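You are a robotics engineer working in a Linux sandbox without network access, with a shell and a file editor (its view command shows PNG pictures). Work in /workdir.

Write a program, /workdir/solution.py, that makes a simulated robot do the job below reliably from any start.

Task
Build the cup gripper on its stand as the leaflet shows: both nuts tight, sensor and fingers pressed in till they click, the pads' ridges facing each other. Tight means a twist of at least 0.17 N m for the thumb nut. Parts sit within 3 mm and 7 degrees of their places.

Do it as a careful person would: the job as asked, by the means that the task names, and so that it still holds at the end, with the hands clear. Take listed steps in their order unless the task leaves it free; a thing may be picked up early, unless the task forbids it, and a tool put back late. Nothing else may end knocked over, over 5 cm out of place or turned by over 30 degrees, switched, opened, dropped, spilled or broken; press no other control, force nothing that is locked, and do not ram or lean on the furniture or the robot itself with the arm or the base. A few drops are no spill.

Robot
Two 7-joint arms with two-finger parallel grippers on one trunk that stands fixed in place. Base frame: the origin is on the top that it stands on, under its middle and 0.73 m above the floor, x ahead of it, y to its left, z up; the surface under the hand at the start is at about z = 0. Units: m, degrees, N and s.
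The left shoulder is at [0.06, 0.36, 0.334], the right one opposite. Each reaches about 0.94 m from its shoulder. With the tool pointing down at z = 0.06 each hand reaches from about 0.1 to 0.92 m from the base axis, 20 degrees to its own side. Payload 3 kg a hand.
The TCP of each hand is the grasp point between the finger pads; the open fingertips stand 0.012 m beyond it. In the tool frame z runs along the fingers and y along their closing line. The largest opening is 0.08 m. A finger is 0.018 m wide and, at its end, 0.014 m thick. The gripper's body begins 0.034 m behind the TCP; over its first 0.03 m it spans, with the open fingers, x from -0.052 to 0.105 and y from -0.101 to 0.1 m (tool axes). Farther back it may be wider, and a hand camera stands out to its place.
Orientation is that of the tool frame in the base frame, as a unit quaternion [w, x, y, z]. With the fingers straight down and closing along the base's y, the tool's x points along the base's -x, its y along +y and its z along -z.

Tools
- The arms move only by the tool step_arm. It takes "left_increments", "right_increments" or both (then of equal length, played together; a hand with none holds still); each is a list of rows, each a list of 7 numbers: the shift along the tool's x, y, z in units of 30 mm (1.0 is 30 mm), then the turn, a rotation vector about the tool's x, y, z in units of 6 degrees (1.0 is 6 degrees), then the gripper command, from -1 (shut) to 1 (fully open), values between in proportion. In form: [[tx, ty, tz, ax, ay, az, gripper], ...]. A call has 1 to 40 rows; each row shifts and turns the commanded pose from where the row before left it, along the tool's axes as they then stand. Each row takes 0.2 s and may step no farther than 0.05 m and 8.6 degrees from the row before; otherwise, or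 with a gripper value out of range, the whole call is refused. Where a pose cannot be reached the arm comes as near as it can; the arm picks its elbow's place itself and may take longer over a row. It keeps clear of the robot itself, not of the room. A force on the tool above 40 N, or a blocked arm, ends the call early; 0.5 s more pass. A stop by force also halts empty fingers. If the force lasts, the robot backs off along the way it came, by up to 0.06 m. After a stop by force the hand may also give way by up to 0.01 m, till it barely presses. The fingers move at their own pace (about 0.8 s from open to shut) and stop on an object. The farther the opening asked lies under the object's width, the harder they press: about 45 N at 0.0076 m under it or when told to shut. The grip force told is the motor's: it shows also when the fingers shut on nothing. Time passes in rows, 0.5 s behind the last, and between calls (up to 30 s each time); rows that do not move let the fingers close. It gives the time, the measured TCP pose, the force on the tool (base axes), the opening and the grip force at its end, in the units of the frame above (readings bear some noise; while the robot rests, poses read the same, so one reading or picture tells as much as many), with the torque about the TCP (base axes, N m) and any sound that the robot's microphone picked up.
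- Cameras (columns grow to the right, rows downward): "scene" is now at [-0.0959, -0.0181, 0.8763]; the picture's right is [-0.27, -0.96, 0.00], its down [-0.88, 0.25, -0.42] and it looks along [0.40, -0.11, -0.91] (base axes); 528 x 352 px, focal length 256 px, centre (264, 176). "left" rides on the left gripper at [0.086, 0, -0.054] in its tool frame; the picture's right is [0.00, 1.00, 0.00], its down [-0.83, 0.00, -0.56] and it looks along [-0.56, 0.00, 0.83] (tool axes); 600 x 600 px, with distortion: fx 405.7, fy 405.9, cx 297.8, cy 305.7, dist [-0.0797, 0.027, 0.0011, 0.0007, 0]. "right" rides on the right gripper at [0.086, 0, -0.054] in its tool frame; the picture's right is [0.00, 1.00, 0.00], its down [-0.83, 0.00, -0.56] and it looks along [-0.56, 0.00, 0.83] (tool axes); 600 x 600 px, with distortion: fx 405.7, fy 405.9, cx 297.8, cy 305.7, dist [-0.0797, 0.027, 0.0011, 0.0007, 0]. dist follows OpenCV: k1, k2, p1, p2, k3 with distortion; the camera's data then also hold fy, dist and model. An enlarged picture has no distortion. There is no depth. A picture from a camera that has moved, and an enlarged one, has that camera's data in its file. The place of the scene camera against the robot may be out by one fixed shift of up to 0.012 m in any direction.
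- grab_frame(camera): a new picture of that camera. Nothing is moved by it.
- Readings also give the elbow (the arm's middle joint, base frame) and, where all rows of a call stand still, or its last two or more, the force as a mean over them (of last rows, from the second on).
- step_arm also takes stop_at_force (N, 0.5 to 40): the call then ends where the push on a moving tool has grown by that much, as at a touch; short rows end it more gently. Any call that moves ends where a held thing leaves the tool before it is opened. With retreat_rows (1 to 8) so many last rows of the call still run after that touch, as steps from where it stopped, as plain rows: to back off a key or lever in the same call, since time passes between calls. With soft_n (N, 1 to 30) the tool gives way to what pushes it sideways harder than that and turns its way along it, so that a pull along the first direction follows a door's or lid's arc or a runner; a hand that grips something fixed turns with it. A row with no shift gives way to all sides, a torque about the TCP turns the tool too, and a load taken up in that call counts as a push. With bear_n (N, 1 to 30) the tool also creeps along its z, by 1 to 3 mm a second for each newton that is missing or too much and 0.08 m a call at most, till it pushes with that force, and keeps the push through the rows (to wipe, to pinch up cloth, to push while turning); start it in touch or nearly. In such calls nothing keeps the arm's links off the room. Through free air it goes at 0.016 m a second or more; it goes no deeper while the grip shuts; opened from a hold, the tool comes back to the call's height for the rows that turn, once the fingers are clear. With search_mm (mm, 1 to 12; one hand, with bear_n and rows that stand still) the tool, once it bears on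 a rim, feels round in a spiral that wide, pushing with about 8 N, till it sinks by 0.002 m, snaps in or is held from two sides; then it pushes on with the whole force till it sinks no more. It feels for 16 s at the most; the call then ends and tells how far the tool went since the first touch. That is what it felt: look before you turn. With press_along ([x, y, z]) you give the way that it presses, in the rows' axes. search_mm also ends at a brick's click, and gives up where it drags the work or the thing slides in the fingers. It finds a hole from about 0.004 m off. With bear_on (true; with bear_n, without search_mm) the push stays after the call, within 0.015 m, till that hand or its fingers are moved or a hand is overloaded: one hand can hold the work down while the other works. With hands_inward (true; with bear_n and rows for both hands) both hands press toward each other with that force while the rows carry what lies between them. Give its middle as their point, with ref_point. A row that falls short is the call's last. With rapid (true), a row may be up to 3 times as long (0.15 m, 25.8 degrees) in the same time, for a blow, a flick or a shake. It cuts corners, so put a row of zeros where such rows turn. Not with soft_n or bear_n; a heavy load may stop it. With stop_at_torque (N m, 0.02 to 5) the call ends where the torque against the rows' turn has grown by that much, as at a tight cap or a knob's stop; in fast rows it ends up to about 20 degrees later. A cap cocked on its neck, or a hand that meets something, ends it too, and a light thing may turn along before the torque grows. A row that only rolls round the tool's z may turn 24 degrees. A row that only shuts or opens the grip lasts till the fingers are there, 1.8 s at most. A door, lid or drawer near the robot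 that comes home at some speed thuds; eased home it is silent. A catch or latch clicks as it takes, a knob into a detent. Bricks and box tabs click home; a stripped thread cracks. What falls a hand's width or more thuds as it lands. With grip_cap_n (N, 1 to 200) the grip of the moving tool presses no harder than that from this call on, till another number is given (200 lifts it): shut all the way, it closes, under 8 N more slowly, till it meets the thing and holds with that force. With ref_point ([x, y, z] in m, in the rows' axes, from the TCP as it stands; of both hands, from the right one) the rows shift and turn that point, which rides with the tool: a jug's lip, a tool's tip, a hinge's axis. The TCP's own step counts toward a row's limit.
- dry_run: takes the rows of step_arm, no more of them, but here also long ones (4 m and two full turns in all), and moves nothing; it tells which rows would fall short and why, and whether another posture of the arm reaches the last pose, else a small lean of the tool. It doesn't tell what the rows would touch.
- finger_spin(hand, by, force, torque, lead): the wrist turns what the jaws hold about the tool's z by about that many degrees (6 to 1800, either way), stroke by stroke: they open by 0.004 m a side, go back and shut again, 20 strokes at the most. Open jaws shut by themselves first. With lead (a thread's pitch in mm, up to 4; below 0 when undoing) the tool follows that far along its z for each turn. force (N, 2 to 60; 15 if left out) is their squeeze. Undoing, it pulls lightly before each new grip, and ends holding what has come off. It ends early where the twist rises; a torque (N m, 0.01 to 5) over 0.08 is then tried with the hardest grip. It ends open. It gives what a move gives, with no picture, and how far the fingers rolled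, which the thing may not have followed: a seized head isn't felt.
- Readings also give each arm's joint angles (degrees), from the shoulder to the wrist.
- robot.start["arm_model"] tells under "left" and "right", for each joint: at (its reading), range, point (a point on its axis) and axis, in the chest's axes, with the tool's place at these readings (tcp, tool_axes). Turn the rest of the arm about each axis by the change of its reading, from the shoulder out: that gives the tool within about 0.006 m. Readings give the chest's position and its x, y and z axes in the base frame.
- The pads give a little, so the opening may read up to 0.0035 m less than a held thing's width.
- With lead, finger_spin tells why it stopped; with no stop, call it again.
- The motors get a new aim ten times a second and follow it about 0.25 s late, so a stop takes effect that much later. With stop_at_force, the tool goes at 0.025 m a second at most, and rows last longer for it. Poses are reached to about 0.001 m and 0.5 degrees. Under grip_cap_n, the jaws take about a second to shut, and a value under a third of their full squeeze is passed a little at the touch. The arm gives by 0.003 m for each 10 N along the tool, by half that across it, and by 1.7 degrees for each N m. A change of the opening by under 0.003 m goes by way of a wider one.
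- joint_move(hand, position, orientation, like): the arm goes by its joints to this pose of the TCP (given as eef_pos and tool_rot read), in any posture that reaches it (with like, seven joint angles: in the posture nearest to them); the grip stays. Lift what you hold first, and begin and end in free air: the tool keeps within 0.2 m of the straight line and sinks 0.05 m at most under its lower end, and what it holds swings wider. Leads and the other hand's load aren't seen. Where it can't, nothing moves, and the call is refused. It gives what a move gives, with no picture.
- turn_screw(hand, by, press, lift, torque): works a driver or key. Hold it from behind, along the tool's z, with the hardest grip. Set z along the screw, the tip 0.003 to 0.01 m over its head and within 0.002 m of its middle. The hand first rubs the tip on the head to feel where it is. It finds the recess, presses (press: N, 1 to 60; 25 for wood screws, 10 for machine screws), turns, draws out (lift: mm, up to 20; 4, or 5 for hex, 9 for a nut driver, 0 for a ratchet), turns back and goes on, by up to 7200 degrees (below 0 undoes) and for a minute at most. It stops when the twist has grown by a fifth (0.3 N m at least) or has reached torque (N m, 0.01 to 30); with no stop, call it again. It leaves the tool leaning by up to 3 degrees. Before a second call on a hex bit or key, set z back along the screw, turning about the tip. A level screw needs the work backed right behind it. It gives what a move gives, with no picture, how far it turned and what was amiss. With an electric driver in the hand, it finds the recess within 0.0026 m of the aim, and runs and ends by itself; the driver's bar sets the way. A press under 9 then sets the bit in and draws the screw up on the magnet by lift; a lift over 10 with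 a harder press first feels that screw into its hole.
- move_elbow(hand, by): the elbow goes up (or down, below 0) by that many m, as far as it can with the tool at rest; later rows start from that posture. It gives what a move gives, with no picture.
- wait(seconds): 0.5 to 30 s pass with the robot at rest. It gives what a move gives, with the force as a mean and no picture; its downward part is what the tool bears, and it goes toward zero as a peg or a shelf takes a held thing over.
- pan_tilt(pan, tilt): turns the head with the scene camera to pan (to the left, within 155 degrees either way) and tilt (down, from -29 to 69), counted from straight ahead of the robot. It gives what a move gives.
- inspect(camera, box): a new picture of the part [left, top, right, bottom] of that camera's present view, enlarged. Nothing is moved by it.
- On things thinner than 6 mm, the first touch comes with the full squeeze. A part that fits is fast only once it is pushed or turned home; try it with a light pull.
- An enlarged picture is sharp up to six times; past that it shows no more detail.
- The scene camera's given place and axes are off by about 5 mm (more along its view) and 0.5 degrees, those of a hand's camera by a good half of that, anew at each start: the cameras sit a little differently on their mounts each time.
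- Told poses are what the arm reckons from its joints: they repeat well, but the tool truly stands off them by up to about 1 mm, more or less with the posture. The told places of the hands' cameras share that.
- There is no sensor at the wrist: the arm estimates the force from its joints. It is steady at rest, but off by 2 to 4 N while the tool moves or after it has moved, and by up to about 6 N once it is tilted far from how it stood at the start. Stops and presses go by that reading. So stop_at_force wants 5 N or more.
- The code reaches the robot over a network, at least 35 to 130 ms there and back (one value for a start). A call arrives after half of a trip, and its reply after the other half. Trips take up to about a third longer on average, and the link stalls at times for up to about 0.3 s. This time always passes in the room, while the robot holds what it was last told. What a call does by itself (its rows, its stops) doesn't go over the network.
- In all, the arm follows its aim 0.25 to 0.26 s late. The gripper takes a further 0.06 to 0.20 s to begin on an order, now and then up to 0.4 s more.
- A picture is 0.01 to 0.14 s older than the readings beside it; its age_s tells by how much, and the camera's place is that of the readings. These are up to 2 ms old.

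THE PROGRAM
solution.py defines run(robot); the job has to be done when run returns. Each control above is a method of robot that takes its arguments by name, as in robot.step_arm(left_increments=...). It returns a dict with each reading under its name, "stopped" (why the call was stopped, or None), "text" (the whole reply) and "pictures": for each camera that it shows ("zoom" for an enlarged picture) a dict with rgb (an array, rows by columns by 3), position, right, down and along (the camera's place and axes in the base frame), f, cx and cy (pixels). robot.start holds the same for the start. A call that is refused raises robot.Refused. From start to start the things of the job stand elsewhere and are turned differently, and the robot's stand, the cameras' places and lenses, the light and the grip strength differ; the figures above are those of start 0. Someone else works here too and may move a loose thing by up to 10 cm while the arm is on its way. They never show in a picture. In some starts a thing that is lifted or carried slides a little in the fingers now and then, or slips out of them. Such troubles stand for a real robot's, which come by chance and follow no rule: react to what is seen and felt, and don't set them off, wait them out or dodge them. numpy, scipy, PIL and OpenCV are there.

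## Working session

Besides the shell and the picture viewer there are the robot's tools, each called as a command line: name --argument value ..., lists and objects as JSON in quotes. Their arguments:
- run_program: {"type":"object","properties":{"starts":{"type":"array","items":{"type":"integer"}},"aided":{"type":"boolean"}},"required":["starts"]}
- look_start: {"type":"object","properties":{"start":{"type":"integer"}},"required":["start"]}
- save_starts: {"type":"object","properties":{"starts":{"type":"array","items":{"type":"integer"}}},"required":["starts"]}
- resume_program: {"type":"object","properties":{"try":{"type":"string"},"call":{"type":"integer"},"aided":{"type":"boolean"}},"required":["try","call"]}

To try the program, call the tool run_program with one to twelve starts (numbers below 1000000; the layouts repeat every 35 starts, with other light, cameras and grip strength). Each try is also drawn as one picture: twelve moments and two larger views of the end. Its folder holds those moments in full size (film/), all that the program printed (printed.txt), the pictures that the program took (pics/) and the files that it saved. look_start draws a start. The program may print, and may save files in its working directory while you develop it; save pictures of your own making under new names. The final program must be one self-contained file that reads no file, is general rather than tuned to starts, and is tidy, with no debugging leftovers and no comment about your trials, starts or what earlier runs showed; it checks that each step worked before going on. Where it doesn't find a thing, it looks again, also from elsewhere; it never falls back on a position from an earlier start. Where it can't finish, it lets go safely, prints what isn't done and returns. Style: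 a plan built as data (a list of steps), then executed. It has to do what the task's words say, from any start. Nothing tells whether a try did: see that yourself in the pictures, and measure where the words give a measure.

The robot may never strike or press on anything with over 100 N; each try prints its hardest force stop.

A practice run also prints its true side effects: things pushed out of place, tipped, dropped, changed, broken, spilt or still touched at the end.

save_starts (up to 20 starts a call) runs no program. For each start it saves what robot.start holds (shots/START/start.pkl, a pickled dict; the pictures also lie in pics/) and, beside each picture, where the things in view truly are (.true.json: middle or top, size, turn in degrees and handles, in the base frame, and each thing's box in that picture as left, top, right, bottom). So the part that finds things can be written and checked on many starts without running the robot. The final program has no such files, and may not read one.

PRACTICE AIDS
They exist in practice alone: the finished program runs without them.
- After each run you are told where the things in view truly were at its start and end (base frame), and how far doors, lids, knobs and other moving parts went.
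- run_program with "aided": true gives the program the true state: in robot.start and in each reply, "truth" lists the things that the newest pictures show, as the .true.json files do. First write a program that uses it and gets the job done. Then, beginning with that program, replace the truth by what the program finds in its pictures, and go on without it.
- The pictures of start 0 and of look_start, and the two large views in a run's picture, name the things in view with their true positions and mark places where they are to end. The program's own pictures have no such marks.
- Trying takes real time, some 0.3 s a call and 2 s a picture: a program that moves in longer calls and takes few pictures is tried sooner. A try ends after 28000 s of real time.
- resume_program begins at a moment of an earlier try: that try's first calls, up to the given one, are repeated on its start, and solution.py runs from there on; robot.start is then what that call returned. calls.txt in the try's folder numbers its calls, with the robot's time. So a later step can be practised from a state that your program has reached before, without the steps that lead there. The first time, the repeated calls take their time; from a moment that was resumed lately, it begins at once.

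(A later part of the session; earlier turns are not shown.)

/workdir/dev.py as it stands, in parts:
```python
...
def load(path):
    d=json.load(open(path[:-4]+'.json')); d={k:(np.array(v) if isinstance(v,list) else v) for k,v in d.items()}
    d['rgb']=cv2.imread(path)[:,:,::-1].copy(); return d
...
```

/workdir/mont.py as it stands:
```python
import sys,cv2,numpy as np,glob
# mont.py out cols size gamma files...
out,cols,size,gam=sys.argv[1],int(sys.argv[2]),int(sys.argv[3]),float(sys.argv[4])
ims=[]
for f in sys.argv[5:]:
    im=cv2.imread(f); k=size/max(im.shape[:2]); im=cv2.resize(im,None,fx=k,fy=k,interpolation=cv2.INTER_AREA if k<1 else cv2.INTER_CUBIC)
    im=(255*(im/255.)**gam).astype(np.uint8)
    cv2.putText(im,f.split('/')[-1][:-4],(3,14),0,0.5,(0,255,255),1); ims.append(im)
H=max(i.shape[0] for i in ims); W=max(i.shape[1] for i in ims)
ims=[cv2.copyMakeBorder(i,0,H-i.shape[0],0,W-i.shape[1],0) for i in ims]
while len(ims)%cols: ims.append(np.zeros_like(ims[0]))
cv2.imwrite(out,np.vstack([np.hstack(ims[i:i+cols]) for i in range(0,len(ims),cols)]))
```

```bash
cd /workdir && cat src/40_arm.py x1.py
```

```text
# -------------------------------------------------------------------- arms

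POINTING_DOWN = np.diag([-1.0, 1.0, -1.0, 1.0])
FULL_OPENING = 80.0
FINGERTIP = 12.0
JOINT_MARGINS = (6, 6, 6, 3, 6, 6, 8)


def hand_pose(x, y, z, yaw, tilt=0.0):
    """The tool pointing down. Its camera looks along `yaw`, and more steeply with `tilt`."""
    return level(x, y, z, yaw) @ POINTING_DOWN @ twist((0, 0, 0, 0, tilt, 0))


def jaws(opening):
    """The fingers and the palm, in the tool's frame."""
    return Body([box(half_x, half_y, top, tip, y=side * (opening / 2 + half_y)) for side in (-1, 1)
                 for half_x, half_y, top, tip in ((9, 7.25, -6, FINGERTIP), (11, 10.5, -34, -6))]
                + [box(21, 103, -100, -34)])


def whole_hand(opening):
    """The jaws with the box behind them, the camera and the wrist."""
    return Body(jaws(opening).solids + [box(16, 20, -80, -34, x=-37), box(44, 22, -100, -44, x=65),
                                        box(75, 75, -300, -100)])


def camera_frame(picture):
    axes = np.c_[picture["right"], picture["down"], picture["along"]]
    return frame(1000 * np.asarray(picture["position"]), Rotation.from_matrix(axes).as_matrix())


class Chain:
    """The joints of one arm."""

    def __init__(self, model, chest):
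        self.rest, self.range = np.array(model["at"]), np.array(model["range"])
        self.points = 1000 * (np.array(model["point"]) + chest)
        self.axes = unit(np.array(model["axis"]))
        self.tool = frame(1000 * (np.array(model["tcp"]) + chest), np.array(model["tool_axes"]).T)
        self.base = self.points[0, :2]

    def forward(self, joints):
        """The tool's frame, and a point and the direction of each joint's axis."""
        turn, shift, points, axes = np.eye(3), np.zeros(3), [], []
        for point, axis, angle in zip(self.points, self.axes, joints - self.rest):
            points.append(turn @ point + shift)
            axes.append(turn @ axis)
            turn = turn @ rotation(axis * angle)
            shift = points[-1] - turn @ point
        return frame(shift, turn) @ self.tool, np.array(points), np.array(axes)

    def links(self, joints):
        """Roomy (body, pose) pairs round the upper arm, the forearm and the hand."""
        tool, points, _ = self.forward(joints)
        pairs = []
        for a, b, radius in ((points[1], points[3], 115), (points[3], points[5], 100), (points[5], points[6], 75)):
            axes = Rotation.align_vectors([b - a], [(0, 0, 1)])[0].as_matrix()
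            pairs.append((Body([Prism(circle(radius, corners=8), -80, norm(b - a) + 80)]), frame(a, axes)))
        return pairs + [(whole_hand(FULL_OPENING), tool)]

    def bearing(self, pose):
        x, y = pose[:2, 3] - self.base
        return np.degrees(np.arctan2(y, x))

    def solve(self, pose, near=None, swings=(0,)):
        """Joint angles for the pose: near the given ones, or else with the elbow as upright as can be. Or None."""
        if near is not None:
            return self.converge(pose, near, 0)
        sense = np.sign(self.axes[0, 2])
        bearing = self.bearing(pose)
        roll = -sense * wrap(np.degrees(np.arctan2(-pose[0, 1], pose[1, 1])) - bearing)
        for swing in swings:
            seed = [sense * bearing - 70 * swing, -40 if swing else 10, 50 * swing, 165 if swing else 135,
                    80 * swing, 60 if swing else 35, roll - 90 * swing]
            seed[6] = self.range[6].mean() + wrap(seed[6] - self.range[6].mean())
            joints = self.converge(pose, np.array(seed, float), 0 if swing else 6)
            if joints is not None:
                return joints
        return None

    def converge(self, pose, joints, upright_turns):
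        low, high = (self.range + np.outer(JOINT_MARGINS, (1, -1))).T
        joints = np.clip(joints, low, high)
        for turn in range(30):
            tool, points, axes = self.forward(joints)
            error = np.r_[(pose[:3, 3] - tool[:3, 3]) / 300, cv2.Rodrigues(pose[:3, :3] @ tool[:3, :3].T)[0][:, 0]]
            if turn >= upright_turns and norm(error) < 1e-3:
                return joints
            jacobian = np.r_[np.cross(axes, tool[:3, 3] - points).T / 300, axes.T]
            wish = np.eye(7)[2] * -0.5 * np.radians(joints[2]) * (turn < upright_turns)
            for _ in range(2):
                inverse = jacobian.T @ inv(jacobian @ jacobian.T + 1e-3 * np.eye(6))
                step = np.degrees(inverse @ error + wish - inverse @ jacobian @ wish)
                stuck = ((joints <= low) & (step < 0)) | ((joints >= high) & (step > 0))
                if not stuck.any():
                    break
                jacobian = jacobian * ~stuck
            joints = np.clip(joints + step * min(1.0, 20 / max(abs(step).max(), 1e-6)), low, high)
        return None


class Arm:
    """One arm with its gripper and camera."""

    def __init__(self, robot, name):
        self.robot, self.name = robot, name
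        self.chain = Chain(robot.start["arm_model"][name], np.array(robot.start["chest position"]))
        self.side = 1 if name == "left" else -1
        self.lens = robot.start["pictures"][name]
        self.read(robot.start)
        self.aim, self.opening = self.pose, FULL_OPENING
        self.mount = inv(self.pose) @ camera_frame(self.lens)

    def read(self, reply):
        w, x, y, z = reply[self.name + "_tool_rot"]
        self.pose = frame(1000 * np.array(reply[self.name + "_eef_pos"]), Rotation.from_quat([x, y, z, w]).as_matrix())
        self.force = np.array(reply.get(self.name + "_mean force", reply[self.name + "_contact_force"]))
        self.width = 1000 * reply[self.name + "_width"]
        self.joints = np.array(reply[self.name + "_joint angles"])
        self.reply = reply
        return reply

    def call(self, control, **arguments):
        return self.read(getattr(self.robot, control)(**arguments))

    def rest(self, seconds=0.5):
        return self.call("wait", seconds=seconds)

    def play(self, poses, **options):
        """Steps through the poses, one row each. Gives the reason why it stopped, or None."""
        grip = float(np.clip(2 * self.opening / FULL_OPENING - 1, -1, 1))
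        for first in range(0, len(poses), 40):
            rows = []
            for pose in poses[first:first + 40]:
                rows.append([*(offset(self.aim, pose) / (30, 30, 30, 6, 6, 6)).tolist(), grip])
                self.aim = pose
            stopped = self.call("step_arm", **{self.name + "_increments": rows}, **options)["stopped"]
            error = offset(self.aim, self.pose)
            if stopped or "bear_n" in options or "soft_n" in options or norm(error[:3]) > 4 or norm(error[3:]) > 3:
                self.aim = self.pose
            if stopped:
                return stopped
        return None

    @staticmethod
    def line(start, goal, stride=40.0, swing=7.5):
        """Poses along a straight line, without the start."""
        step = offset(start, goal)
        count = int(np.ceil(max(norm(step[:3]) / stride, norm(step[3:]) / swing, 1e-6)))
        return [start @ twist(step * (i + 1) / count) for i in range(count)]

    def move(self, *goals, stride=40.0, **options):
        poses = [self.aim]
        for goal in goals:
            poses += self.line(poses[-1], goal, stride)
        return self.play(poses[1:], **options)

    def set_opening(self, opening, **options):
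        self.opening = float(np.clip(opening, 0, FULL_OPENING))
        return self.play([self.aim], **options)

    def jump(self, pose):
        """Goes through free air by the joints. Tells whether it got there."""
        joints = self.chain.solve(pose)
        if joints is None:
            return False
        x, y, z, w = Rotation.from_matrix(pose[:3, :3]).as_quat().tolist()
        try:
            self.call("joint_move", hand=self.name, position=(pose[:3, 3] / 1000).tolist(),
                      orientation=[w, x, y, z], like=joints.tolist())
        except self.robot.Refused:
            return False
        arrived = norm(offset(pose, self.pose)) < 4
        self.aim = pose if arrived else self.pose
        return arrived

    def look(self, points, margin=6.0):
        """An enlarged picture from the hand's camera that holds the points."""
        local = apply(inv(self.pose @ self.mount), points)
        flat = local[:, :2] / np.maximum(local[:, 2:], 20)
        squared = np.minimum(np.sum(flat ** 2, axis=1, keepdims=True), 1.5)
        bent = flat * (1 + self.lens["dist"][0] * squared + self.lens["dist"][1] * squared ** 2)
        pixels = self.lens["f"] * bent + (self.lens["cx"], self.lens["cy"])
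        size = self.lens["rgb"].shape[0]
        low, high = np.clip(pixels.min(axis=0), 0, size), np.clip(pixels.max(axis=0), 0, size)
        half = np.clip((high - low).max() / 2 + margin * self.lens["f"] / max(local[:, 2].mean(), 20), 50, size / 2)
        middle = np.clip((low + high) / 2, half, size - half)
        corners = np.clip(np.round(np.r_[middle - half, middle + half]), 0, size)
        picture = self.robot.inspect(camera=self.name, box=[int(c) for c in corners])["pictures"]["zoom"]
        view = View(picture, self.pose @ self.mount)
        view.tool, view.told = self.pose, camera_frame(picture)
        return view

# ---- experiment
import pickle,os,sys
np.set_printoptions(precision=2,suppress=True,linewidth=170)
VIEWS=[]
def save(tag,view,items,screens=()):
    im=(255*(view.rgb[:,:,::-1]/255.)**.7).astype('u1').copy()
    for k,(shape,pose) in enumerate(items):
        _,px,_=view.outline(shape,pose,screens[k] if screens else ())
        for u,v in px: cv2.circle(im,(int(round(u*16)),int(round(v*16))),14,[(255,0,255),(0,255,255),(0,255,0)][k%3],-1,cv2.LINE_AA,4)
    cv2.imwrite('o%03d_%s.png'%(len(VIEWS),tag),im)
    VIEWS.append((tag,dict(rgb=view.rgb,f=view.f,cx=view.centre[0]+.5,cy=view.centre[1]+.5),view.pose,view.tool,[p for _,p in items],view.width))
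    pickle.dump(VIEWS,open('views.pkl','wb'))
FLAT=np.eye(3)[:2]
def look(a,pts,m=6):
    a.rest(); v=a.look(pts,m); v.hand=(jaws(a.width),a.pose); v.width=a.width; return v
def park(a):
    b=np.radians(60); return hand_pose(60+420*np.cos(b),a.side*(360+420*np.sin(b)),380,60*a.side)
def travel(a,goal):
    q0,q1=a.joints,a.chain.solve(goal)
    if q1 is None: raise RuntimeError('no ik')
    n=int(max(abs(q1-q0).max()/2,2)); P=[a.chain.forward(q0+(q1-q0)*i/n)[0] for i in range(n+1)]
    e0,e1=offset(P[0],a.aim),offset(P[-1],goal)
    P=[p@twist(e0+(e1-e0)*i/n) for i,p in enumerate(P)]
    for i,p in enumerate(P): p[2,3]=a.aim[2,3]+(goal[2,3]-a.aim[2,3])*i/n
    rows=[P[0]]
    for i in range(1,n+1):
        if i==n: rows+=a.line(rows[-1],goal)
        else:
            d=offset(rows[-1],P[i+1])
            if norm(d[:3])>38 or norm(d[3:])>7.4: rows+=a.line(rows[-1],P[i])
    return a.play(rows[1:])
def calibrate(a,stand):
    from scipy.optimize import least_squares
    S=SHAPES['stand']; obs=[]; y0=-90*a.side; x,y=stand[:2,3]
    for k,(yaw,tilt,z,back) in enumerate(((180,0,180,20),(90,25,180,-40),(0,30,170,-50),(0,0,170,10))):
        w=y0+yaw*a.side; P=hand_pose(x-back*np.cos(np.radians(w)),y-back*np.sin(np.radians(w)),z,w,tilt)
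        if k==0: a.jump(lifted(P,80)); a.move(P)
        else: travel(a,P)
        v=look(a,apply(stand,S.corners))
        c=search(v,S,[stand@level(yaw=t) for t in(-1,0,1)],FLAT,10,1.2,[v.hand])
        Q=fit([(v,[v.hand])],S,c[0][1],(9,9,6,1,1,3),(4,3,2,1.5,1,.7,.5,.35,.35))
        J=.3*edge_equations(v,S,Q,[v.hand],.35)[0]
        W=np.linalg.cholesky(inv(inv(J.T@J)+np.diag([.25,.25,.25,.07,.07,.07])**2)).T
        obs.append((v.tool@a.mount,inv(v.pose)@Q,W))
    def r(p):
        St=stand@twist(p[6:]); return np.concatenate([W@offset(St,C@twist(p[:6])@seen) for C,seen,W in obs]+[p/(4,4,4,.4,.4,.4,20,20,.6,.05,.05,9)])
    sol=least_squares(r,np.zeros(12)); a.mount=a.mount@twist(sol.x[:6]); print(a.name,'cal',sol.x,round(sol.cost,1))
    return stand@twist(sol.x[6:]*(1,1,1,0,0,1))
def upright(P): return level(*P[:3,3],yaw_of(P))
GRIP=dict(disc=(0,3,58),ring=(0,2.5,58),motor=(0,20,58),rail=(0,4,52),pinion=(0,5.5,16),slide=(0,12.5,38),stop=(0,12.5,20),cover=(0,2,52),nut=(0,5,22),sensor=(0,14,14),finger=(0,33,22),pad=(0,12,31))
def pick(a,kind,P,gy,others=()):
    S=SHAPES[kind]; gx,tip,w=GRIP[kind]; G=hand_pose(gx,0,tip+12,gy); round_=kind in('pinion','nut','sensor')
    a.opening=min(80,w+14)
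    up=lifted(P@G,70)
    travel(a,frame((*up[:2,3],max(a.aim[2,3],200)),up[:3,:3])); a.move(up)
    v1=look(a,apply(P,S.corners),12); sc=[v1.hand]+list(others)
    c=search(v1,S,[P@level(yaw=t) for t in ((0,) if round_ else (-3,-1.5,0,1.5,3))],FLAT,7,.7,sc)
    P=fit([(v1,sc)],S,c[0][1],(9,9,.6,0,0,0 if round_ else 9)); save(kind+'1',v1,[(S,P)],[sc])
    a.move(lifted(P@G,60)); st=a.move(P@G,stop_at_force=10)
    v2=look(a,apply(P,S.corners)); sc2=[v2.hand]+list(others)
    P2=fit([(v1,sc),(v2,sc2)],S,P,(9,9,1,0,0,0 if round_ else 9)); save(kind+'2',v2,[(S,P2)],[sc2])
    a.set_opening(0)
    v3=look(a,apply(P,S.corners)); sc3=[v3.hand]+list(others)
    P3=fit([(v3,sc3)],S,P2,(2,2,.1,.3,.3,0 if round_ else 3)); save(kind+'3',v3,[(S,P3)],[sc3])
    H=inv(a.pose)@P3
    print(kind,'stop',st,'P',P[:3,3],'12',offset(P,P2)[[0,1,2,5]],'shut',offset(P2,P3),'w',round(a.width,1),'held',offset(inv(G),H),'sc',np.array([edge_score(v1,S,P,sc),edge_score(v3,S,P3,sc3)]))
    return H
def align(a,kind,H,stand,built,seat,entry,base=None):
    S=SHAPES[kind]; round_=kind in('pinion','nut','sensor')
    goal=lifted(stand@seat,entry+4)@inv(H)
    high=max(goal[2,3]+15,190)
    st=a.move(frame((*a.aim[:2,3],high),a.aim[:3,:3])) or travel(a,frame((*goal[:2,3],high),goal[:3,:3])) or a.move(goal,stop_at_force=10)
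    Gp=Group(built); v=look(a,np.vstack([apply(stand,SHAPES['stand'].corners),apply(a.pose@H,S.corners)]))
    sc=[v.hand,(S,a.pose@H)]
    st2=fit([(v,sc)],Gp,stand,(2,2,1,.1,.1,.5)); save(kind+'4',v,[(Gp,st2)],[sc])
    v=look(a,np.vstack([apply(stand@seat@level(z=entry-3),S.corners),apply(a.pose@H,S.corners)]))
    P=fit([(v,[v.hand])],S,a.pose@H,(.3,.3,.5,1,1,0 if round_ else 1)); save(kind+'5',v,[(S,P),(Gp,st2)],[[v.hand],sc])
    print('  hover',st,'stand',offset(stand,st2),'slip',offset(a.pose@H,P))
    H=inv(a.pose)@P
    T=st2@seat@inv(H)
    a.move(lifted(T,entry+2)); a.rest(); print('  err',offset(lifted(T,entry+2),a.pose),'F',a.force)
    return H,T,st2
def state(a): return 'F %s w %.1f'%(a.force,a.width)
def place(a,kind,H,stand,built,seat,entry,drop=0.0,gap_=5):
    S=SHAPES[kind]
    H,T,st2=align(a,kind,H,stand,built,seat,entry)
    s=a.move(lifted(T,max(entry-4,drop)),stride=1.5,stop_at_force=8); print('  enter',s,offset(T,a.pose),state(a))
    if not s and entry-4>drop: s=a.move(lifted(T,drop),stride=5,stop_at_force=10); print('  down',s,offset(T,a.pose),state(a))
    a.set_opening(a.width+gap_)
    for l in a.reply['text'].split('\n'):
        if 'sound' in l or 'hear' in l: print('  ',l)
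    a.move(lifted(a.aim,max(45,160-a.aim[2,3])))
    v=look(a,apply(stand@seat,S.corners),15); sc=[v.hand]+[(s,st2@p) for s,p in built]
    P=fit([(v,sc)],S,st2@seat,(1,1,1,.5,.5,0 if kind in('pinion','nut','sensor') else 2)); save(kind+'6',v,[(S,P)],[sc])
    print('  seat',offset(st2@seat,P),round(edge_score(v,S,P,sc),2))
    built.append((S,seat))
    return st2

TRUE=[('disc',175,194,0,123),('ring',119,-137,0,-163),('motor',263,143,0,-89),('rail',371,50,0,-68),('cover',368,192,0,-87),('slide',343,-452,0,279),('slide',259,-246,0,98),('stop',454,116,0,-168),('stop',495,157,0,-41),('pad',314,-327,0,327),('nut',451,-126,0,0),('nut',488,-27,0,0),('finger',426,-290,12,-80),('finger',448,-412,12,-80),('pinion',383,296,0,0),('sensor',239,-469,0,0),('holder',437,-351,0,-80)]
def room(tool,opening,cloud):
    c=cloud[norm(cloud[:,:2]-tool[:2,3],axis=1)<140]
    return min(whole_hand(opening).distance(apply(inv(tool),c)).min(),8) if len(c) else 8
def choose(arms,kind,P,seat,St,loose,built,cur,drop,gap_):
    gx,tip,w=GRIP[kind]; round_=kind in('pinion','nut','sensor'); opts=[]
    cloud=np.vstack([apply(p,SHAPES[k].cloud) for k,p in loose]+[apply(St['left']@p,s.cloud) for s,p in built])
    for a in arms:
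        for gy in (range(0,360,15) if round_ or kind in('disc','ring','motor') else (0,180)):
            G=hand_pose(gx,0,tip+12,gy); q=a.chain.solve(P@G); q2=a.chain.solve(lifted(P@G,190))
            if q is None or q2 is None or abs(q[2])>15 or abs(q2[2])>15: continue
            r=room(P@G,min(80,w+14),cloud)
            for t in ([-gy,180-gy] if round_ else (0,) if kind in('slide','pad') else (0,180)):
                T=lifted(St[a.name]@seat@level(yaw=t)@G,drop); q3=a.chain.solve(T)
                if q3 is None: continue
                opts.append((-r*20+abs(q3[6]+45*a.side*0)*.2+abs(q[6]-q3[6])*.1+30*(a is not cur),len(opts),a,gy,t,r,room(T,w+gap_,cloud)))
    return min(opts)[2:]
STEPS=[('disc',level(0,0,28),87,41,5),('ring',level(0,0,40),75,29,5),('motor',level(0,0,50),65,1.5,5),('rail',level(0,0,80),35,0,5),('pinion',level(0,0,88),10,6.5,4),
 ('slide',level(-50,0,88),11,0,5),('slide',level(50,0,88,180),11,0,5),('stop',level(-72.5,0,88),11,0,5),('stop',level(72.5,0,88),11,0,5),('cover',level(0,0,99),16,0,5)]
def run(robot):
    L,R=Arm(robot,'left'),Arm(robot,'right')
    for a in (L,R): a.move(frame((*a.pose[:2,3],380),a.pose[:3,:3]))
    for a in (L,R): a.jump(park(a))
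    stand=level(360.3,-149.7,0,90); St={}
    St['left']=calibrate(L,stand); L.move(lifted(L.aim,100)); L.jump(park(L))
    St['right']=calibrate(R,stand); cur=R
    built=[(SHAPES['stand'],np.eye(4))]; loose=[(t[0],level(*t[1:])) for t in TRUE]
    try:
        for kind,seat,entry,drop,gap_ in STEPS:
            i=[k for k,_ in loose].index(kind); P=loose.pop(i)[1]
            a,gy,t,r1,r2=choose((L,R),kind,P,seat,St,loose,built,cur,drop,gap_); print(kind,a.name,gy,t,round(r1,1),round(r2,1),'t',a.reply['time'])
            if a is not cur:
                cur.move(lifted(cur.aim,100)); cur.jump(park(cur)); cur=a; a.jump(hand_pose(380,100*a.side,280,-45*a.side))
            a.move(frame((*a.aim[:2,3],max(a.aim[2,3],200)),a.aim[:3,:3]))
            H=pick(a,kind,P,gy,[(SHAPES[k],p) for k,p in loose if gap(p,P)<150])
            s2=upright(place(a,kind,H,St[a.name],built,seat@level(yaw=t),entry,drop,gap_))
    finally:
        pickle.dump((St,[p for _,p in built],L.mount,R.mount),open('state.pkl','wb'))
```

```bash
cd /workdir && cat dev.py gt.py t_reach.py t_det2.py t_dim.py; ls runs; ls start0 start0/pics; ls v | head -50
```

```text
import json,cv2,numpy as np
np.set_printoptions(precision=2,suppress=True,linewidth=170)
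def load(path):
    d=json.load(open(path[:-4]+'.json')); d={k:(np.array(v) if isinstance(v,list) else v) for k,v in d.items()}
    d['rgb']=cv2.imread(path)[:,:,::-1].copy(); return d
def ray(p,u,v):
    d=p['along']+p['right']*(u-p['cx'])/p['f']+p['down']*(v-p['cy'])/p['f']; return d/np.linalg.norm(d)
def onz(p,u,v,z):
    d=ray(p,u,v); return (p['position']+d*(z-p['position'][2])/d[2])*1000
def tri(*obs):
    A=np.zeros((3,3));b=np.zeros(3)
    for p,u,v in obs:
        d=ray(p,u,v);M=np.eye(3)-np.outer(d,d);A+=M;b+=M@p['position']
    return np.linalg.solve(A,b)*1000
def mkview(path):
    import lib
    p=load(path); return lib.View(p,lib.frame(p['position']*1000,np.c_[p['right'],p['down'],p['along']]))
def draw(view,items,gam=0.7,screens=(),k=1):
    im=(255*(view.rgb[:,:,::-1]/255.)**gam).astype('u1').copy()
    if k!=1: im=cv2.resize(im,None,fx=k,fy=k,interpolation=cv2.INTER_CUBIC)
    for shape,pose in items:
        _,px,_=view.outline(shape,pose,screens)
        for u,v in (px+.5)*k-.5: cv2.circle(im,(int(round(u*16)),int(round(v*16))),14,(255,0,255),-1,cv2.LINE_AA,4)
    return im
def tile(ims,cols,out):
    H=max(i.shape[0] for i in ims); W=max(i.shape[1] for i in ims)
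    ims=[cv2.copyMakeBorder(i,0,H-i.shape[0],0,W-i.shape[1],0) for i in ims]
    while len(ims)%cols: ims.append(np.zeros_like(ims[0]))
    cv2.imwrite(out,np.vstack([np.hstack(ims[i:i+cols]) for i in range(0,len(ims),cols)]))
def refine(build,theta,views,poses,spread,iters=(0.7,0.5,0.35,0.3,0.3),tprior=1.0,screens=None):
    """build(**theta)->Shape; one free pose per view (with prior `spread` round the given)"""
    import lib
    from numpy.linalg import inv
    names=list(theta); th=np.array([theta[k] for k in names],float); th0=th.copy(); p0=list(poses); poses=list(poses); n=len(names)
    for reach in iters:
        S=build(**dict(zip(names,th))); alts=[]
        for k in range(n):
            alts.append([(e,build(**dict(zip(names,th+e*np.eye(n)[k])))) for e in (1e-4,-1e-4)])
        H=np.eye(n+6*len(views))*1e-9; g=np.zeros(len(H)); H[:n,:n]+=np.eye(n)/tprior**2; g[:n]+=(th0-th)/tprior**2
        for i,(v,P) in enumerate(zip(views,poses)):
            sc=screens[i] if screens else ()
            pts,px,nr=v.outline(S,P,sc); A,_,b=lib.edge_equations(v,S,P,sc,reach)
            if not len(b): continue
            r=max(1.5,reach*v.scale(lib.apply(P,S.middle))); way,w=v.nearest_edges(px,nr,r); w=np.sqrt(w/(1+(2.5*way/r)**2))*2/r
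            J=np.zeros((len(b),n))
            for k in range(n):
                for e,S2 in alts[k]:
                    px2=v.outline(S2,P,sc)[1]
                    if len(px2)==len(px) and abs(px2-px).max()<.05: J[:,k]=np.sum((px2-px)*nr,1)/e*w; break
            idx=np.r_[np.arange(n),n+6*i+np.arange(6)]; M=.3*np.c_[J,A]
            H[np.ix_(idx,idx)]+=M.T@M; g[idx]+=M.T@(.3*b)
            k=1/np.maximum(spread,1e-4)**2; H[idx[n:],idx[n:]]+=k; g[idx[n:]]+=k*lib.offset(P,p0[i])
        d=np.linalg.solve(H,g); th+=d[:n]; poses=[P@lib.twist(d[n+6*i:n+6*i+6]) for i,P in enumerate(poses)]
    sd=np.sqrt(np.diag(inv(H))[:n])
    print(' '.join('%s=%.2f(%.2f)'%x for x in zip(names,th,sd)))
    return dict(zip(names,th)),poses
# ground truth of the 35 layouts as (kind, x, y, z, yaw, tilt)
import pickle,glob,json,numpy as np
NAMES={'adapter disc':'disc','light ring':'ring','motor block':'motor','rail housing':'rail','cover plate':'cover','toothed slide':'slide','end stop':'stop','cup pad':'pad','thumb nut':'nut','gripper finger':'finger','cup sensor':'sensor','pinion':'pinion','parts holder':'holder','leaflet':'leaflet','notebook':'notebook'}
def conv(t):
    k=NAMES[t['name']]; x,y,z=1000*np.array(t['centre']); yaw=t['yaw']; c,s=np.cos(np.radians(yaw)),np.sin(np.radians(yaw))
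    if k=='slide': x,y,yaw=x+34*c,y+34*s,yaw+180
    if k=='pad': x,y,yaw=x+3.3*c,y+3.3*s,yaw+180
    return (k,x,y,1000*t['foot_top_z'][0],yaw,t['tilt'])
def survey(s): return pickle.load(open(glob.glob('/workdir/runs/0[01][089]_start%d/survey.pkl'%s)[0],'rb'))
def layout(s):
    T=list(survey(s)[1])
    for f in glob.glob('/workdir/shots/%d/pics/*.true.json'%s): T+=json.load(open(f))['things']
    out=[]
    for t in map(conv,T):
        if not any(o[0]==t[0] and np.hypot(o[1]-t[1],o[2]-t[2])<8 for o in out): out.append(t)
    return out
if __name__=='__main__':
    L={s:layout(s) for s in range(35)}; pickle.dump(L,open('v/layouts.pkl','wb'))
    for t in L[0]: print(t[0],np.round(t[1:]))
    print([(s,len(L[s])) for s in L if len(L[s])!=20])
from dev import *
from lib import *
import pickle,sys,collections
LAY=pickle.load(open('v/layouts.pkl','rb')); ST=pickle.load(open('v/stands.pkl','rb'))
ALL=tuple(range(0,360,15))
GR=dict(disc=[(58,3,ALL,0,0)],ring=[(58,2.5,ALL,0,0)],motor=[(58,20,ALL,0,0)],rail=[(52,4,(0,180),x,0) for x in(0,-30,30,-55,55)],pinion=[(16,5.5,ALL,0,0)],
 slide=[(38,12.5,(0,180),0,0),(24,12.5,(90,270),0,0)],stop=[(20,12.5,(0,180),0,0),(12,12.5,(90,270),0,0)],cover=[(52,2,(0,180),0,0),(64,2,(90,270),0,0)],nut=[(22,5,ALL,0,0)],sensor=[(14,14,ALL,0,0)],
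 finger=[(22,33,(0,180),0,0),(8,33,(90,270),0,0)],pad=[(31,12,(0,180),0,0),(24,12,(90,270),3,0)])
ORDER='disc ring motor rail pinion slide stop cover nut sensor finger pad holder notebook leaflet'.split()
st=pickle.load(open('shots/0/start.pkl','rb')); CH={n:Chain(st['arm_model'][n],np.array(st['chest position'])) for n in('left','right')}
LEAF=frame(axes=np.array([[0,0,1.],[1,0,0],[0,1,0]]))
def pose(t): return level(t[1],t[2],t[3],t[4])@(LEAF if t[0]=='leaflet' else np.eye(4))
def room(tool,w,cloud):
    H=whole_hand(w); low=apply(tool,H.corners)[:,2].min()
    return min([low+6]+[H.distance(apply(inv(lifted(tool,h)),cloud)).min() for h in(0,25,60) if len(cloud)])
def up(c,P):
    q=c.solve(P); return q is not None and abs(q[2])<25
for s in range(int(sys.argv[1]),35,2):
    out=[]
    for t in LAY[s]:
        k=t[0]
        if k not in GR or t[5]: continue
        P=pose(t); cloud=np.vstack([apply(pose(o),SHAPES[o[0]].cloud) for o in LAY[s] if o is not t and ORDER.index(o[0])>=ORDER.index(k)]+[ROBOT.cloud,apply(ST[s],SHAPES['stand'].cloud)]+([apply(ST[s]@level(z=80),SHAPES['rail'].cloud)] if ORDER.index(k)>3 else []))
        cloud=cloud[norm(cloud[:,:2]-P[:2,3],axis=1)<300]; res=None
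        for tilt in (0,12,24,36,-12,45):
            for gi,(w,tips,yaws,x,y) in enumerate(GR[k]):
                for gy in yaws:
                    G=P@hand_pose(x,y,tips+12*np.cos(np.radians(tilt))+9*abs(np.sin(np.radians(tilt))),gy,tilt); r=None
                    for n,c in CH.items():
                        wr=norm(apply(G,(0,0,-210))[:2]-c.base)
                        if wr<270 or wr>830: continue
                        r=room(G,w+8,cloud) if r is None else r
                        if r>1.5 and up(c,G) and up(c,lifted(G,100)) and up(c,lifted(G,150)): res=(tilt,gi,n[0]); break
                    if res: break
                if res: break
            if res: break
        if not res or res[:2]!=(0,0): out.append('%s(%d,%d)%s'%(k,t[1],t[2],'NONE' if not res else '%d/%d%s'%res))
    print(s,' '.join(out),flush=True)
from dev import *
from lib import *
import gt,pickle,collections,sys
LAY=pickle.load(open('v/layouts.pkl','rb'))
res={**pickle.load(open('v/det0.pkl','rb')),**pickle.load(open('v/det1.pkl','rb'))}
good=collections.defaultdict(list);bad=collections.defaultdict(list);miss=[];unk=[];stands={}
def clash(a,b):
    pa,pb=apply(a[3],SHAPES[a[2]].middle),apply(b[3],SHAPES[b[2]].middle)
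    if norm(pa-pb)>150: return False
    if norm(pa[:2]-pb[:2])<16: return True
    pts=apply(inv(b[3])@a[3],SHAPES[a[2]].cloud[::7]); pts[:,2]=3
    return np.mean(SHAPES[b[2]].distance(pts)<1)>.25
for s in range(35):
    lf=[level(t[1],t[2],0,t[4]) for t in LAY[s] if t[0]=='leaflet']
    R=sorted([r for r in res[s] if r[4]>.12 and (r[0]>=10 or r[2]=='stand') and not (lf and apply(inv(lf[0]),r[3][:3,3])[1]>-100 and abs(apply(inv(lf[0]),r[3][:3,3])[0])<330)],key=lambda r:-r[4]-(.25 if r[2] in('stand','holder','rail') and r[4]>.25 else 0)); A=[max([r for r in R if r[2]=='stand'],key=lambda r:r[4])]
    for r in R:
        if not any(clash(r,a) or clash(a,r) for a in A): A.append(r)
    used=set()
    for k,x,y,z,yaw,tilt in LAY[s]:
        if k in('finger','leaflet'): continue
        m=[j for j,r in enumerate(A) if r[2]==k and np.hypot(r[3][0,3]-x,r[3][1,3]-y)<16]; used|=set(m)
        if m: good[k].append((A[m[0]][4],*A[m[0]][5]))
        if m and A[m[0]][4]<.35: miss.append('%d %s %d,%d %.2f'%(s,k,x,y,A[m[0]][4] if m else 0))
    st=max([j for j,r in enumerate(A) if r[2]=='stand'],key=lambda j:A[j][4]); good['stand'].append((A[st][4],*A[st][5])); used.add(st); stands[s]=A[st][3]
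    for j,r in enumerate(A):
        n=sum(t[0]==r[2] for t in LAY[s])
        if j not in used and (r[2]=='stand' or n>=(2 if r[2] in('slide','stop','nut','pad') else 1)): bad[r[2]].append((r[4],s,r[0],int(r[3][0,3]),int(r[3][1,3])))
for k in good: print(k,np.percentile(np.array(good[k])[:,0],(0,10,50)),np.median(good[k],0)[1:],'false',len(bad[k]),' | '.join('%.2f s%d v%d %d,%d'%b for b in sorted(bad[k])[::-1][:3]))
print('miss','; '.join(miss))
pickle.dump(stands,open('v/stands.pkl','wb'))
from dev import *
from lib import *
import pickle,sys
def views(run,prefix,tags='123'):
    V=pickle.load(open('runs/%s/views.pkl'%run,'rb')); vs=[];ps=[];sc=[]
    for tag,p,pose,tool,items,w in V:
        if tag[:-1]==prefix and tag[-1] in tags: vs.append(View(p,pose)); ps.append(items[0]); sc.append([(jaws(w),tool)])
    return vs,ps,sc
def go(run,k,build,tags='1235',spread=(1,1,.15,.1,.1,2),show=False,**fixed):
    import inspect as I
    th={n:p.default for n,p in I.signature(build).parameters.items()}
    vs,ps,sc=[sum(x,[]) for x in zip(*[views(r,k,tags) for r in run.split()])]
    print(k,len(vs),end=' '); th,ps=refine(build,th,vs,ps,np.array(spread),screens=sc)
    S=build(**th); print('   ',np.round([edge_score(v,S,p,s) for v,p,s in zip(vs,ps,sc)],2))
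    return [draw(v,[(S,p)],.6,s) for v,p,s in zip(vs,ps,sc)]
def rail(hx=83,hy=26,h=19,fl=8,iy=19.4,ix=79,bv=.8,b0=25,b1=33,by=8.4,bh=19,c0=66.4,cy=10.6,hr=3.8,sr=4):
    return Shape([box(hx-.01,hy-.01,0,fl)]+[Prism(rectangle(-hx,hx,*sorted((s*iy,s*hy))),fl,h,bv) for s in(-1,1)]+[Prism(rectangle(*sorted((s*ix,s*hx)),-iy,iy),fl,h,bv) for s in(-1,1)]
      +[Prism(rectangle(*sorted((s*b0,s*b1)),-by,by),fl,bh,.01) for s in(-1,1)]+[Prism(rectangle(*sorted((s*c0,s*ix)),*sorted((t*cy,t*iy))),fl,h,bv) for s in(-1,1) for t in(-1,1)],rod_holes(hr,fl)+[(circle(sr,corners=20),fl)],3)
if __name__=='__main__':
    R='014_start0'
    go(R,'disc',lambda r=29,h=12,b=.4,hr=3.8:Shape([Cylinder(r,0,h,b)],rod_holes(hr,h)))
    go(R,'ring',lambda r=29,h=10,b=.4,hr=3.8,ir=11.2:Shape([Cylinder(r,0,h,b)],rod_holes(hr,h)+[(circle(ir),h)]))
    go(R,'motor',lambda r=29,h=30,b=.4,hr=3.8,sr=3,sh=48,sb=1:Shape([Cylinder(r,0,h,b),Cylinder(sr,h,sh,sb)],rod_holes(hr,h)))
    a=go(R,'rail',rail,'126')
    b=go(R,'pinion',lambda r=7.3,h=10,hr=3.1,hz=9.2,cr=3.9:Shape([Cylinder(r,0,h)],[(circle(hr,corners=20),hz),(circle(cr,corners=20),h)],1.5),'126')
    tile(a+b,3,'v/a.png')
003_start0
004_start0
005_start0
006_start0
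006_start20
007_start0
008_start0
008_start1
008_start10
008_start11
008_start2
008_start3
008_start4
008_start5
008_start6
008_start7
008_start8
008_start9
009_start12
009_start13
009_start14
009_start15
009_start16
009_start17
009_start18
009_start19
009_start20
009_start21
009_start22
009_start23
010_start24
010_start25
010_start26
010_start27
010_start28
010_start29
010_start30
010_start31
010_start32
010_start33
010_start34
011_start0
011_start35
011_start70
012_start0
013_start0
014_start0
start0:
pics

start0/pics:
000_left.json
000_left.png
000_right.json
000_right.png
000_scene.json
000_scene.png
a.png
b.png
cal_fit.pkl
col.pkl
det0.pkl
det1.pkl
det34.pkl
lay0.png
lay1.png
lay2.png
layouts.pkl
r0.txt
r1.txt
stands.pkl
```

View /workdir/start0/pics/000_scene.png

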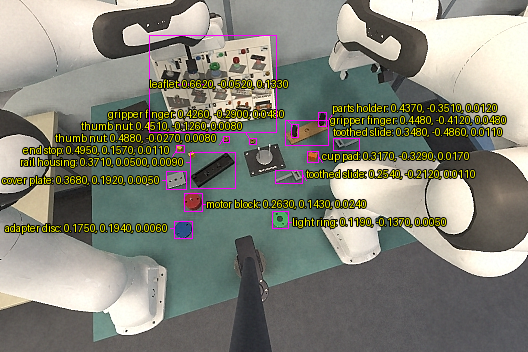

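```bash
cd /workdir && cat runs/014_start0/printed.txt | cut -c1-250; tail -5 runs/014_start0/calls.txt | cut -c1-250; ls runs/014_start0; ls pics | head; ls runs/00[34]_start0/pics | head -60
```

```text
left cal [ 2.53 -2.42 -0.1  -0.16  0.13  0.17  0.3   0.59 -0.    0.03  0.01  0.07] 6.6
right cal [ 0.45 -2.11  1.25 -0.16 -0.05 -0.27  0.32  0.07  0.51 -0.02 -0.03  0.09] 4.1
disc right 330 0 8 3.5 t 55.1
disc stop None P [175.4  194.7    0.44] 12 [-0.12  0.19  0.5   0.15] shut [ 0.34  0.16 -0.01 -0.09 -0.1   0.31] w 57.2 held [-0.19  0.08  0.94 -0.23 -0.01  0.37] sc [0.96 0.94]
  hover None stand [-0.56 -0.06  0.37 -0.01  0.02 -0.09] slip [ 0.12 -0.06 -0.09  0.02 -0.   -0.07]
  err [ 0.47  0.49 -0.57 -0.12  0.11  0.12] F [-0.31  0.09 -1.21]
  enter None [  0.57   0.76 -83.27  -0.12   0.11   0.12] F [-0.9 -0.4 -0.8] w 57.2
  down None [  0.56   0.6  -40.67  -0.12   0.11   0.12] F [ 0.4 -0.2 -0.1] w 57.2
  seat [ 0.54  0.08 -0.02 -0.08 -0.12  0.26] 0.95
ring left 30 180 8 2.5 t 37.4
ring stop None P [ 119.42 -136.1     0.23] 12 [ 0.03  0.06 -0.23  0.06] shut [ 0.05 -0.2   0.03  0.05 -0.16  0.17] w 57.2 held [ 0.02 -0.02 -0.26  0.06 -0.27  0.51] sc [0.98 0.91]
  hover None stand [ 0.51  0.27 -0.19  0.02 -0.01  0.02] slip [ 0.01  0.02 -0.02 -0.06 -0.16 -0.02]
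  err [-0.09  0.12 -0.51  0.22 -0.13  0.12] F [-0.91  1.65  0.51]
  enter None [ -0.26   0.12 -71.91   0.22  -0.13   0.12] F [-1.4  1.3  0.9] w 57.2
  down None [  0.4    0.51 -29.1    0.22  -0.13   0.12] F [ 0.3 -0.7  1.1] w 57.2
  seat [-0.31 -0.12  0.88  0.01 -0.03 -0.49] 0.96
motor left 30 180 8 2.5 t 132.0
motor stop None P [262.74 143.14   0.29] 12 [-0.04  0.05 -0.19 -0.06] shut [-0.4  -0.    0.07  0.03 -0.15  0.32] w 57.6 held [ 0.44  0.4  -0.33  0.24 -0.01  0.4 ] sc [0.97 0.91]
  hover None stand [ 0.38  0.52  0.19 -0.01  0.   -0.05] slip [-0.02 -0.07  0.07 -0.07 -0.07 -0.04]
  err [ 0.17  0.6   0.15  0.05 -0.12 -0.08] F [-1.34  0.91 -0.86]
  enter None [  0.68   0.1  -61.14   0.05  -0.12  -0.08] F [-1.   0.1 -0.3] w 57.6
  down None [ 0.34  0.12 -0.74  0.05 -0.12 -0.08] F [-0.9  1.5 -2.1] w 57.6
  seat [ 0.01 -0.14 -0.28 -0.12 -0.07 -0.33] 0.97
rail left 0 180 8 3.9 t 165.0
rail stop None P [370.43  51.06  -0.74] 12 [0.23 0.11 0.07 0.13] shut [ 0.06 -0.38  0.    0.03 -0.02  0.09] w 51.8 held [ 0.61  0.02  0.24 -0.01  0.23  0.17] sc [0.62 0.58]
  hover None stand [ 0. -0.  0.  0.  0.  0.] slip [ 0.04  0.04  0.11  0.27 -0.12  0.03]
  err [ 0.53 -0.12  0.85 -0.18 -0.29 -0.13] F [-1.03  0.18 -0.26]
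  enter None [  0.47  -0.26 -30.45  -0.18  -0.29  -0.05] F [-1.7  1.3 -0.3] w 51.8
  down None [ 0.53 -0.22  0.75 -0.18 -0.29 -0.05] F [-0.8  1.8  0.8] w 51.8
  seat [ 0.05 -0.03 -1.06  0.04 -0.31 -0.05] 0.56
pinion left 315 -135 8 0.9 t 194.9
pinion stop None P [383.06 296.62  -0.01] 12 [-0.45 -0.09  0.5   0.  ] shut [ 0.35  0.16  0.   -0.01 -0.01  0.  ] w 14.6 held [ 0.28 -0.28  1.6   0.1  -0.05  0.03] sc [0.5  0.72]
  hover None stand [ 0.17 -0.06 -0.94 -0.    0.01  0.07] slip [-0.    0.01  0.03 -0.11 -0.09 -0.  ]
  err [ 0.45  0.01  0.73 -0.25 -0.09  0.03] F [-1.11  1.21  1.09]
  enter stopped in row 4 (left hand): the force on the tool changed by as much as was asked; the commanded pose now lies on the row's line, as far along as the tool got [ 0.67 -0.6  -9.87 -0.17 -0.01  0.03] F [-1.   1.5  1.8] w 14.6
  seat [-0.18 -0.15  0.08 -0.   -0.01 -0.  ] 0.59
Traceback (most recent call last):
  File "solution.py", line 763, in run
    a,gy,t,r1,r2=choose((L,R),kind,P,seat,St,loose,built,cur,drop,gap_); print(kind,a.name,gy,t,round(r1,1),round(r2,1),'t',a.reply['time'])
                 ~~~~~~^^^^^^^^^^^^^^^^^^^^^^^^^^^^^^^^^^^^^^^^^^^^^^^^
  File "solution.py", line 749, in choose
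    return min(opts)[2:]
           ~~~^^^^^^
ValueError: min() iterable argument is empty
165 225.6 s step_arm
166 226.8 s step_arm
167 227.8 s step_arm
168 228.8 s wait
169 228.9 s inspect
calls.txt
film
film.png
o000_disc1.png
o001_disc2.png
o002_disc3.png
o003_disc4.png
o004_disc5.png
o005_disc6.png
o006_ring1.png
o007_ring2.png
o008_ring3.png
o009_ring4.png
o010_ring5.png
o011_ring6.png
o012_motor1.png
o013_motor2.png
o014_motor3.png
o015_motor4.png
o016_motor5.png
o017_motor6.png
o018_rail1.png
o019_rail2.png
o020_rail3.png
o021_rail4.png
o022_rail5.png
o023_rail6.png
o024_pinion1.png
o025_pinion2.png
o026_pinion3.png
o027_pinion4.png
o028_pinion5.png
o029_pinion6.png
pics
printed.txt
solution.py
state.pkl
views.pkl
runs/003_start0/pics:
000_left.json
000_left.png
000_right.json
000_right.png
000_scene.json
000_scene.png
001_zoom.json
001_zoom.png
002_zoom.json
002_zoom.png
003_zoom.json
003_zoom.png
004_zoom.json
004_zoom.png
005_zoom.json
005_zoom.png
006_zoom.json
006_zoom.png
007_zoom.json
007_zoom.png
008_zoom.json
008_zoom.png
009_zoom.json
009_zoom.png
010_zoom.json
010_zoom.png
011_zoom.json
011_zoom.png
012_zoom.json
012_zoom.png
013_zoom.json
013_zoom.png
014_zoom.json
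014_zoom.png

runs/004_start0/pics:
000_left.json
000_left.png
000_right.json
000_right.png
000_scene.json
000_scene.png
004_left.json
004_left.png
005_zoom.json
005_zoom.png
006_zoom.json
006_zoom.png
007_zoom.json
007_zoom.png
012_left.json
012_left.png
```

```bash
cd /workdir && cat v/r0.txt v/r1.txt | sort -n; python3 -c "
import pickle
L=pickle.load(open('v/layouts.pkl','rb'))
for t in L[0]: print(t[0],[round(float(x)) for x in t[1:]])
"
```

```text
0 slide(342,-452)12/0r slide(258,-245)0/1l pad(314,-327)12/0l sensor(239,-469)36/0r
1 motor(328,500)12/0l cover(456,37)NONE nut(642,-170)NONE stop(316,404)12/0r
2 slide(389,-170)36/1l slide(237,-296)36/1l stop(136,211)45/0r
3 motor(249,383)24/0r cover(357,220)45/0r
4 ring(308,463)24/0r cover(415,174)36/0l slide(142,-190)36/0l slide(270,-377)12/1l
5 ring(211,285)45/0r nut(427,106)36/0l
6 motor(311,494)12/0l stop(233,461)36/0l pad(175,-275)NONE nut(115,-233)NONE pinion(341,151)45/0l
7 motor(238,320)36/0r rail(592,226)0/3l stop(420,-156)NONE
8 motor(218,373)NONE rail(318,516)0/1l cover(450,150)0/1l slide(118,-62)0/1l nut(154,-192)24/0l finger(320,-76)0/1l
9 disc(191,258)45/0r motor(338,409)12/0r cover(243,151)0/1r slide(334,-54)45/0l nut(434,-31)24/0l pinion(114,170)24/0r
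10 slide(378,-352)0/1l slide(325,-140)NONE stop(169,274)NONE stop(165,221)45/1l
11 disc(248,323)24/0r cover(535,31)0/1l slide(298,-136)NONE slide(489,-69)0/1l pad(202,-350)NONE
12 rail(215,253)24/2r slide(227,-581)12/1r pad(201,-220)36/1r slide(429,-234)36/1r pad(301,-424)12/0l nut(288,-200)NONE sensor(407,-112)36/0l
13 pad(408,-183)36/1l
14 motor(135,230)NONE rail(261,59)0/3r stop(287,436)24/1l pad(99,-200)45/1l nut(343,-33)NONE
15 disc(130,219)NONE cover(583,463)12/0l slide(128,3)0/1l pinion(378,254)45/0l
16 ring(112,31)12/0l motor(221,307)45/0l pad(337,-493)12/0r stop(199,-30)24/0r nut(302,-405)12/0l
17 disc(237,307)36/0r cover(512,-53)0/1l slide(127,-18)0/1l stop(423,-112)NONE pad(251,-313)NONE slide(142,-224)NONE nut(329,-245)NONE
18 motor(302,450)24/0r slide(337,-83)NONE slide(353,-417)12/0r stop(358,152)45/1l
19 cover(165,224)45/1l stop(445,25)45/1l slide(379,-110)12/1l ring(170,439)NONE sensor(332,-26)NONE
20 rail(170,200)12/3r slide(99,-204)NONE slide(486,-51)0/1l pad(255,-296)24/0l pad(221,-443)45/0l
21 disc(150,183)24/0r stop(58,191)45/1r slide(588,-240)0/1r stop(632,281)NONE nut(280,-14)36/0r
22 pad(270,1)24/1l nut(272,56)45/0l
23 ring(199,255)36/0r slide(165,-189)24/0l stop(479,180)12/1l nut(521,108)-12/0l sensor(304,49)24/0r pinion(279,547)12/0l
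24 slide(194,-269)NONE stop(435,39)12/0l stop(381,232)NONE nut(219,272)-12/0r sensor(306,68)36/0l ring(215,507)36/0l
25 stop(252,365)36/0l nut(60,-186)45/0l pinion(365,90)36/0r
26 motor(200,236)36/0r cover(45,97)NONE slide(394,-114)24/0l pad(199,-350)NONE slide(198,-66)0/1l pinion(252,418)24/0r stop(105,236)NONE nut(241,78)24/0r
27 cover(486,159)NONE stop(527,280)-12/1l
28 disc(160,207)36/0l motor(350,476)12/0l sensor(349,74)NONE
29 ring(145,244)NONE slide(299,42)36/0l pad(282,-34)36/1r slide(438,-412)0/1r pad(164,-244)NONE nut(314,-143)NONE
30 ring(266,509)24/0l rail(262,88)0/1r cover(620,355)0/1l stop(218,267)-12/0r
31 disc(117,227)NONE ring(322,455)12/0l finger(514,19)0/1l
32 ring(207,370)NONE motor(125,195)36/0r cover(384,97)0/1l slide(232,-66)0/1l pad(227,-295)36/0l
33 ring(335,487)12/0l motor(217,366)NONE stop(468,247)0/1l nut(360,51)NONE
34 ring(298,444)24/0l motor(227,345)NONE rail(454,44)NONE pad(246,-326)36/0l stop(294,107)NONE stop(347,167)36/0r
disc [175, 194, 0, 123, 0]
ring [119, -137, 0, -163, 0]
motor [263, 143, 0, -89, 0]
rail [371, 50, 0, -68, 0]
cover [368, 192, 0, -87, 0]
slide [343, -452, 0, 279, 0]
stop [454, 116, 0, -168, 0]
slide [259, -246, 0, 98, 0]
stop [495, 157, 0, -41, 0]
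pad [314, -327, 0, 327, 0]
nut [451, -126, 0, 8, 0]
finger [426, -290, 12, -80, 0]
nut [488, -27, 0, -160, 0]
finger [448, -412, 12, -80, 0]
leaflet [662, -52, 0, -95, 0]
holder [437, -351, 0, -80, 0]
pinion [383, 296, 0, 166, 0]
notebook [660, 320, 0, -78, 0]
sensor [239, -469, 0, 130, 0]
```

```bash
cd /workdir && ls runs/004_start0/pics runs/005_start0/pics runs/007_start0/pics | tr '\n' ' '; python3 mont.py v/a.png 2 700 1.0 runs/004_start0/pics/005_zoom.png runs/004_start0/pics/006_zoom.png runs/004_start0/pics/007_zoom.png runs/004_start0/pics/004_left.png
```

```text
runs/004_start0/pics: 000_left.json 000_left.png 000_right.json 000_right.png 000_scene.json 000_scene.png 004_left.json 004_left.png 005_zoom.json 005_zoom.png 006_zoom.json 006_zoom.png 007_zoom.json 007_zoom.png 012_left.json 012_left.png  runs/005_start0/pics: 000_left.json 000_left.png 000_right.json 000_right.png 000_scene.json 000_scene.png 001_zoom.json 001_zoom.png 004_zoom.json 004_zoom.png 009_zoom.json 009_zoom.png 012_zoom.json 012_zoom.png 016_zoom.json 016_zoom.png 020_zoom.json 020_zoom.png 024_zoom.json 024_zoom.png 028_zoom.json 028_zoom.png 032_zoom.json 032_zoom.png 035_zoom.json 035_zoom.png 039_zoom.json 039_zoom.png  runs/007_start0/pics: 000_left.json 000_left.png 000_right.json 000_right.png 000_scene.json 000_scene.png 003_zoom.json 003_zoom.png 005_zoom.json 005_zoom.png 006_zoom.json 006_zoom.png 007_zoom.json 007_zoom.png 011_zoom.json 011_zoom.png 013_zoom.json 013_zoom.png 014_zoom.json 014_zoom.png 015_zoom.json 015_zoom.png 019_zoom.json 019_zoom.png 021_zoom.json 021_zoom.png 022_zoom.json 022_zoom.png 023_zoom.json 023_zoom.png 043_zoom.json 043_zoom.png 046_zoom.json 046_zoom.png 047_zoom.json 047_zoom.png 048_zoom.json 048_zoom.png 049_zoom.json 049_zoom.png 055_zoom.json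 055_zoom.png 057_zoom.json 057_zoom.png 062_zoom.json 062_zoom.png 064_zoom.json 064_zoom.png 066_zoom.json 066_zoom.png 068_zoom.json 068_zoom.png 071_zoom.json 071_zoom.png 073_zoom.json 073_zoom.png 
```

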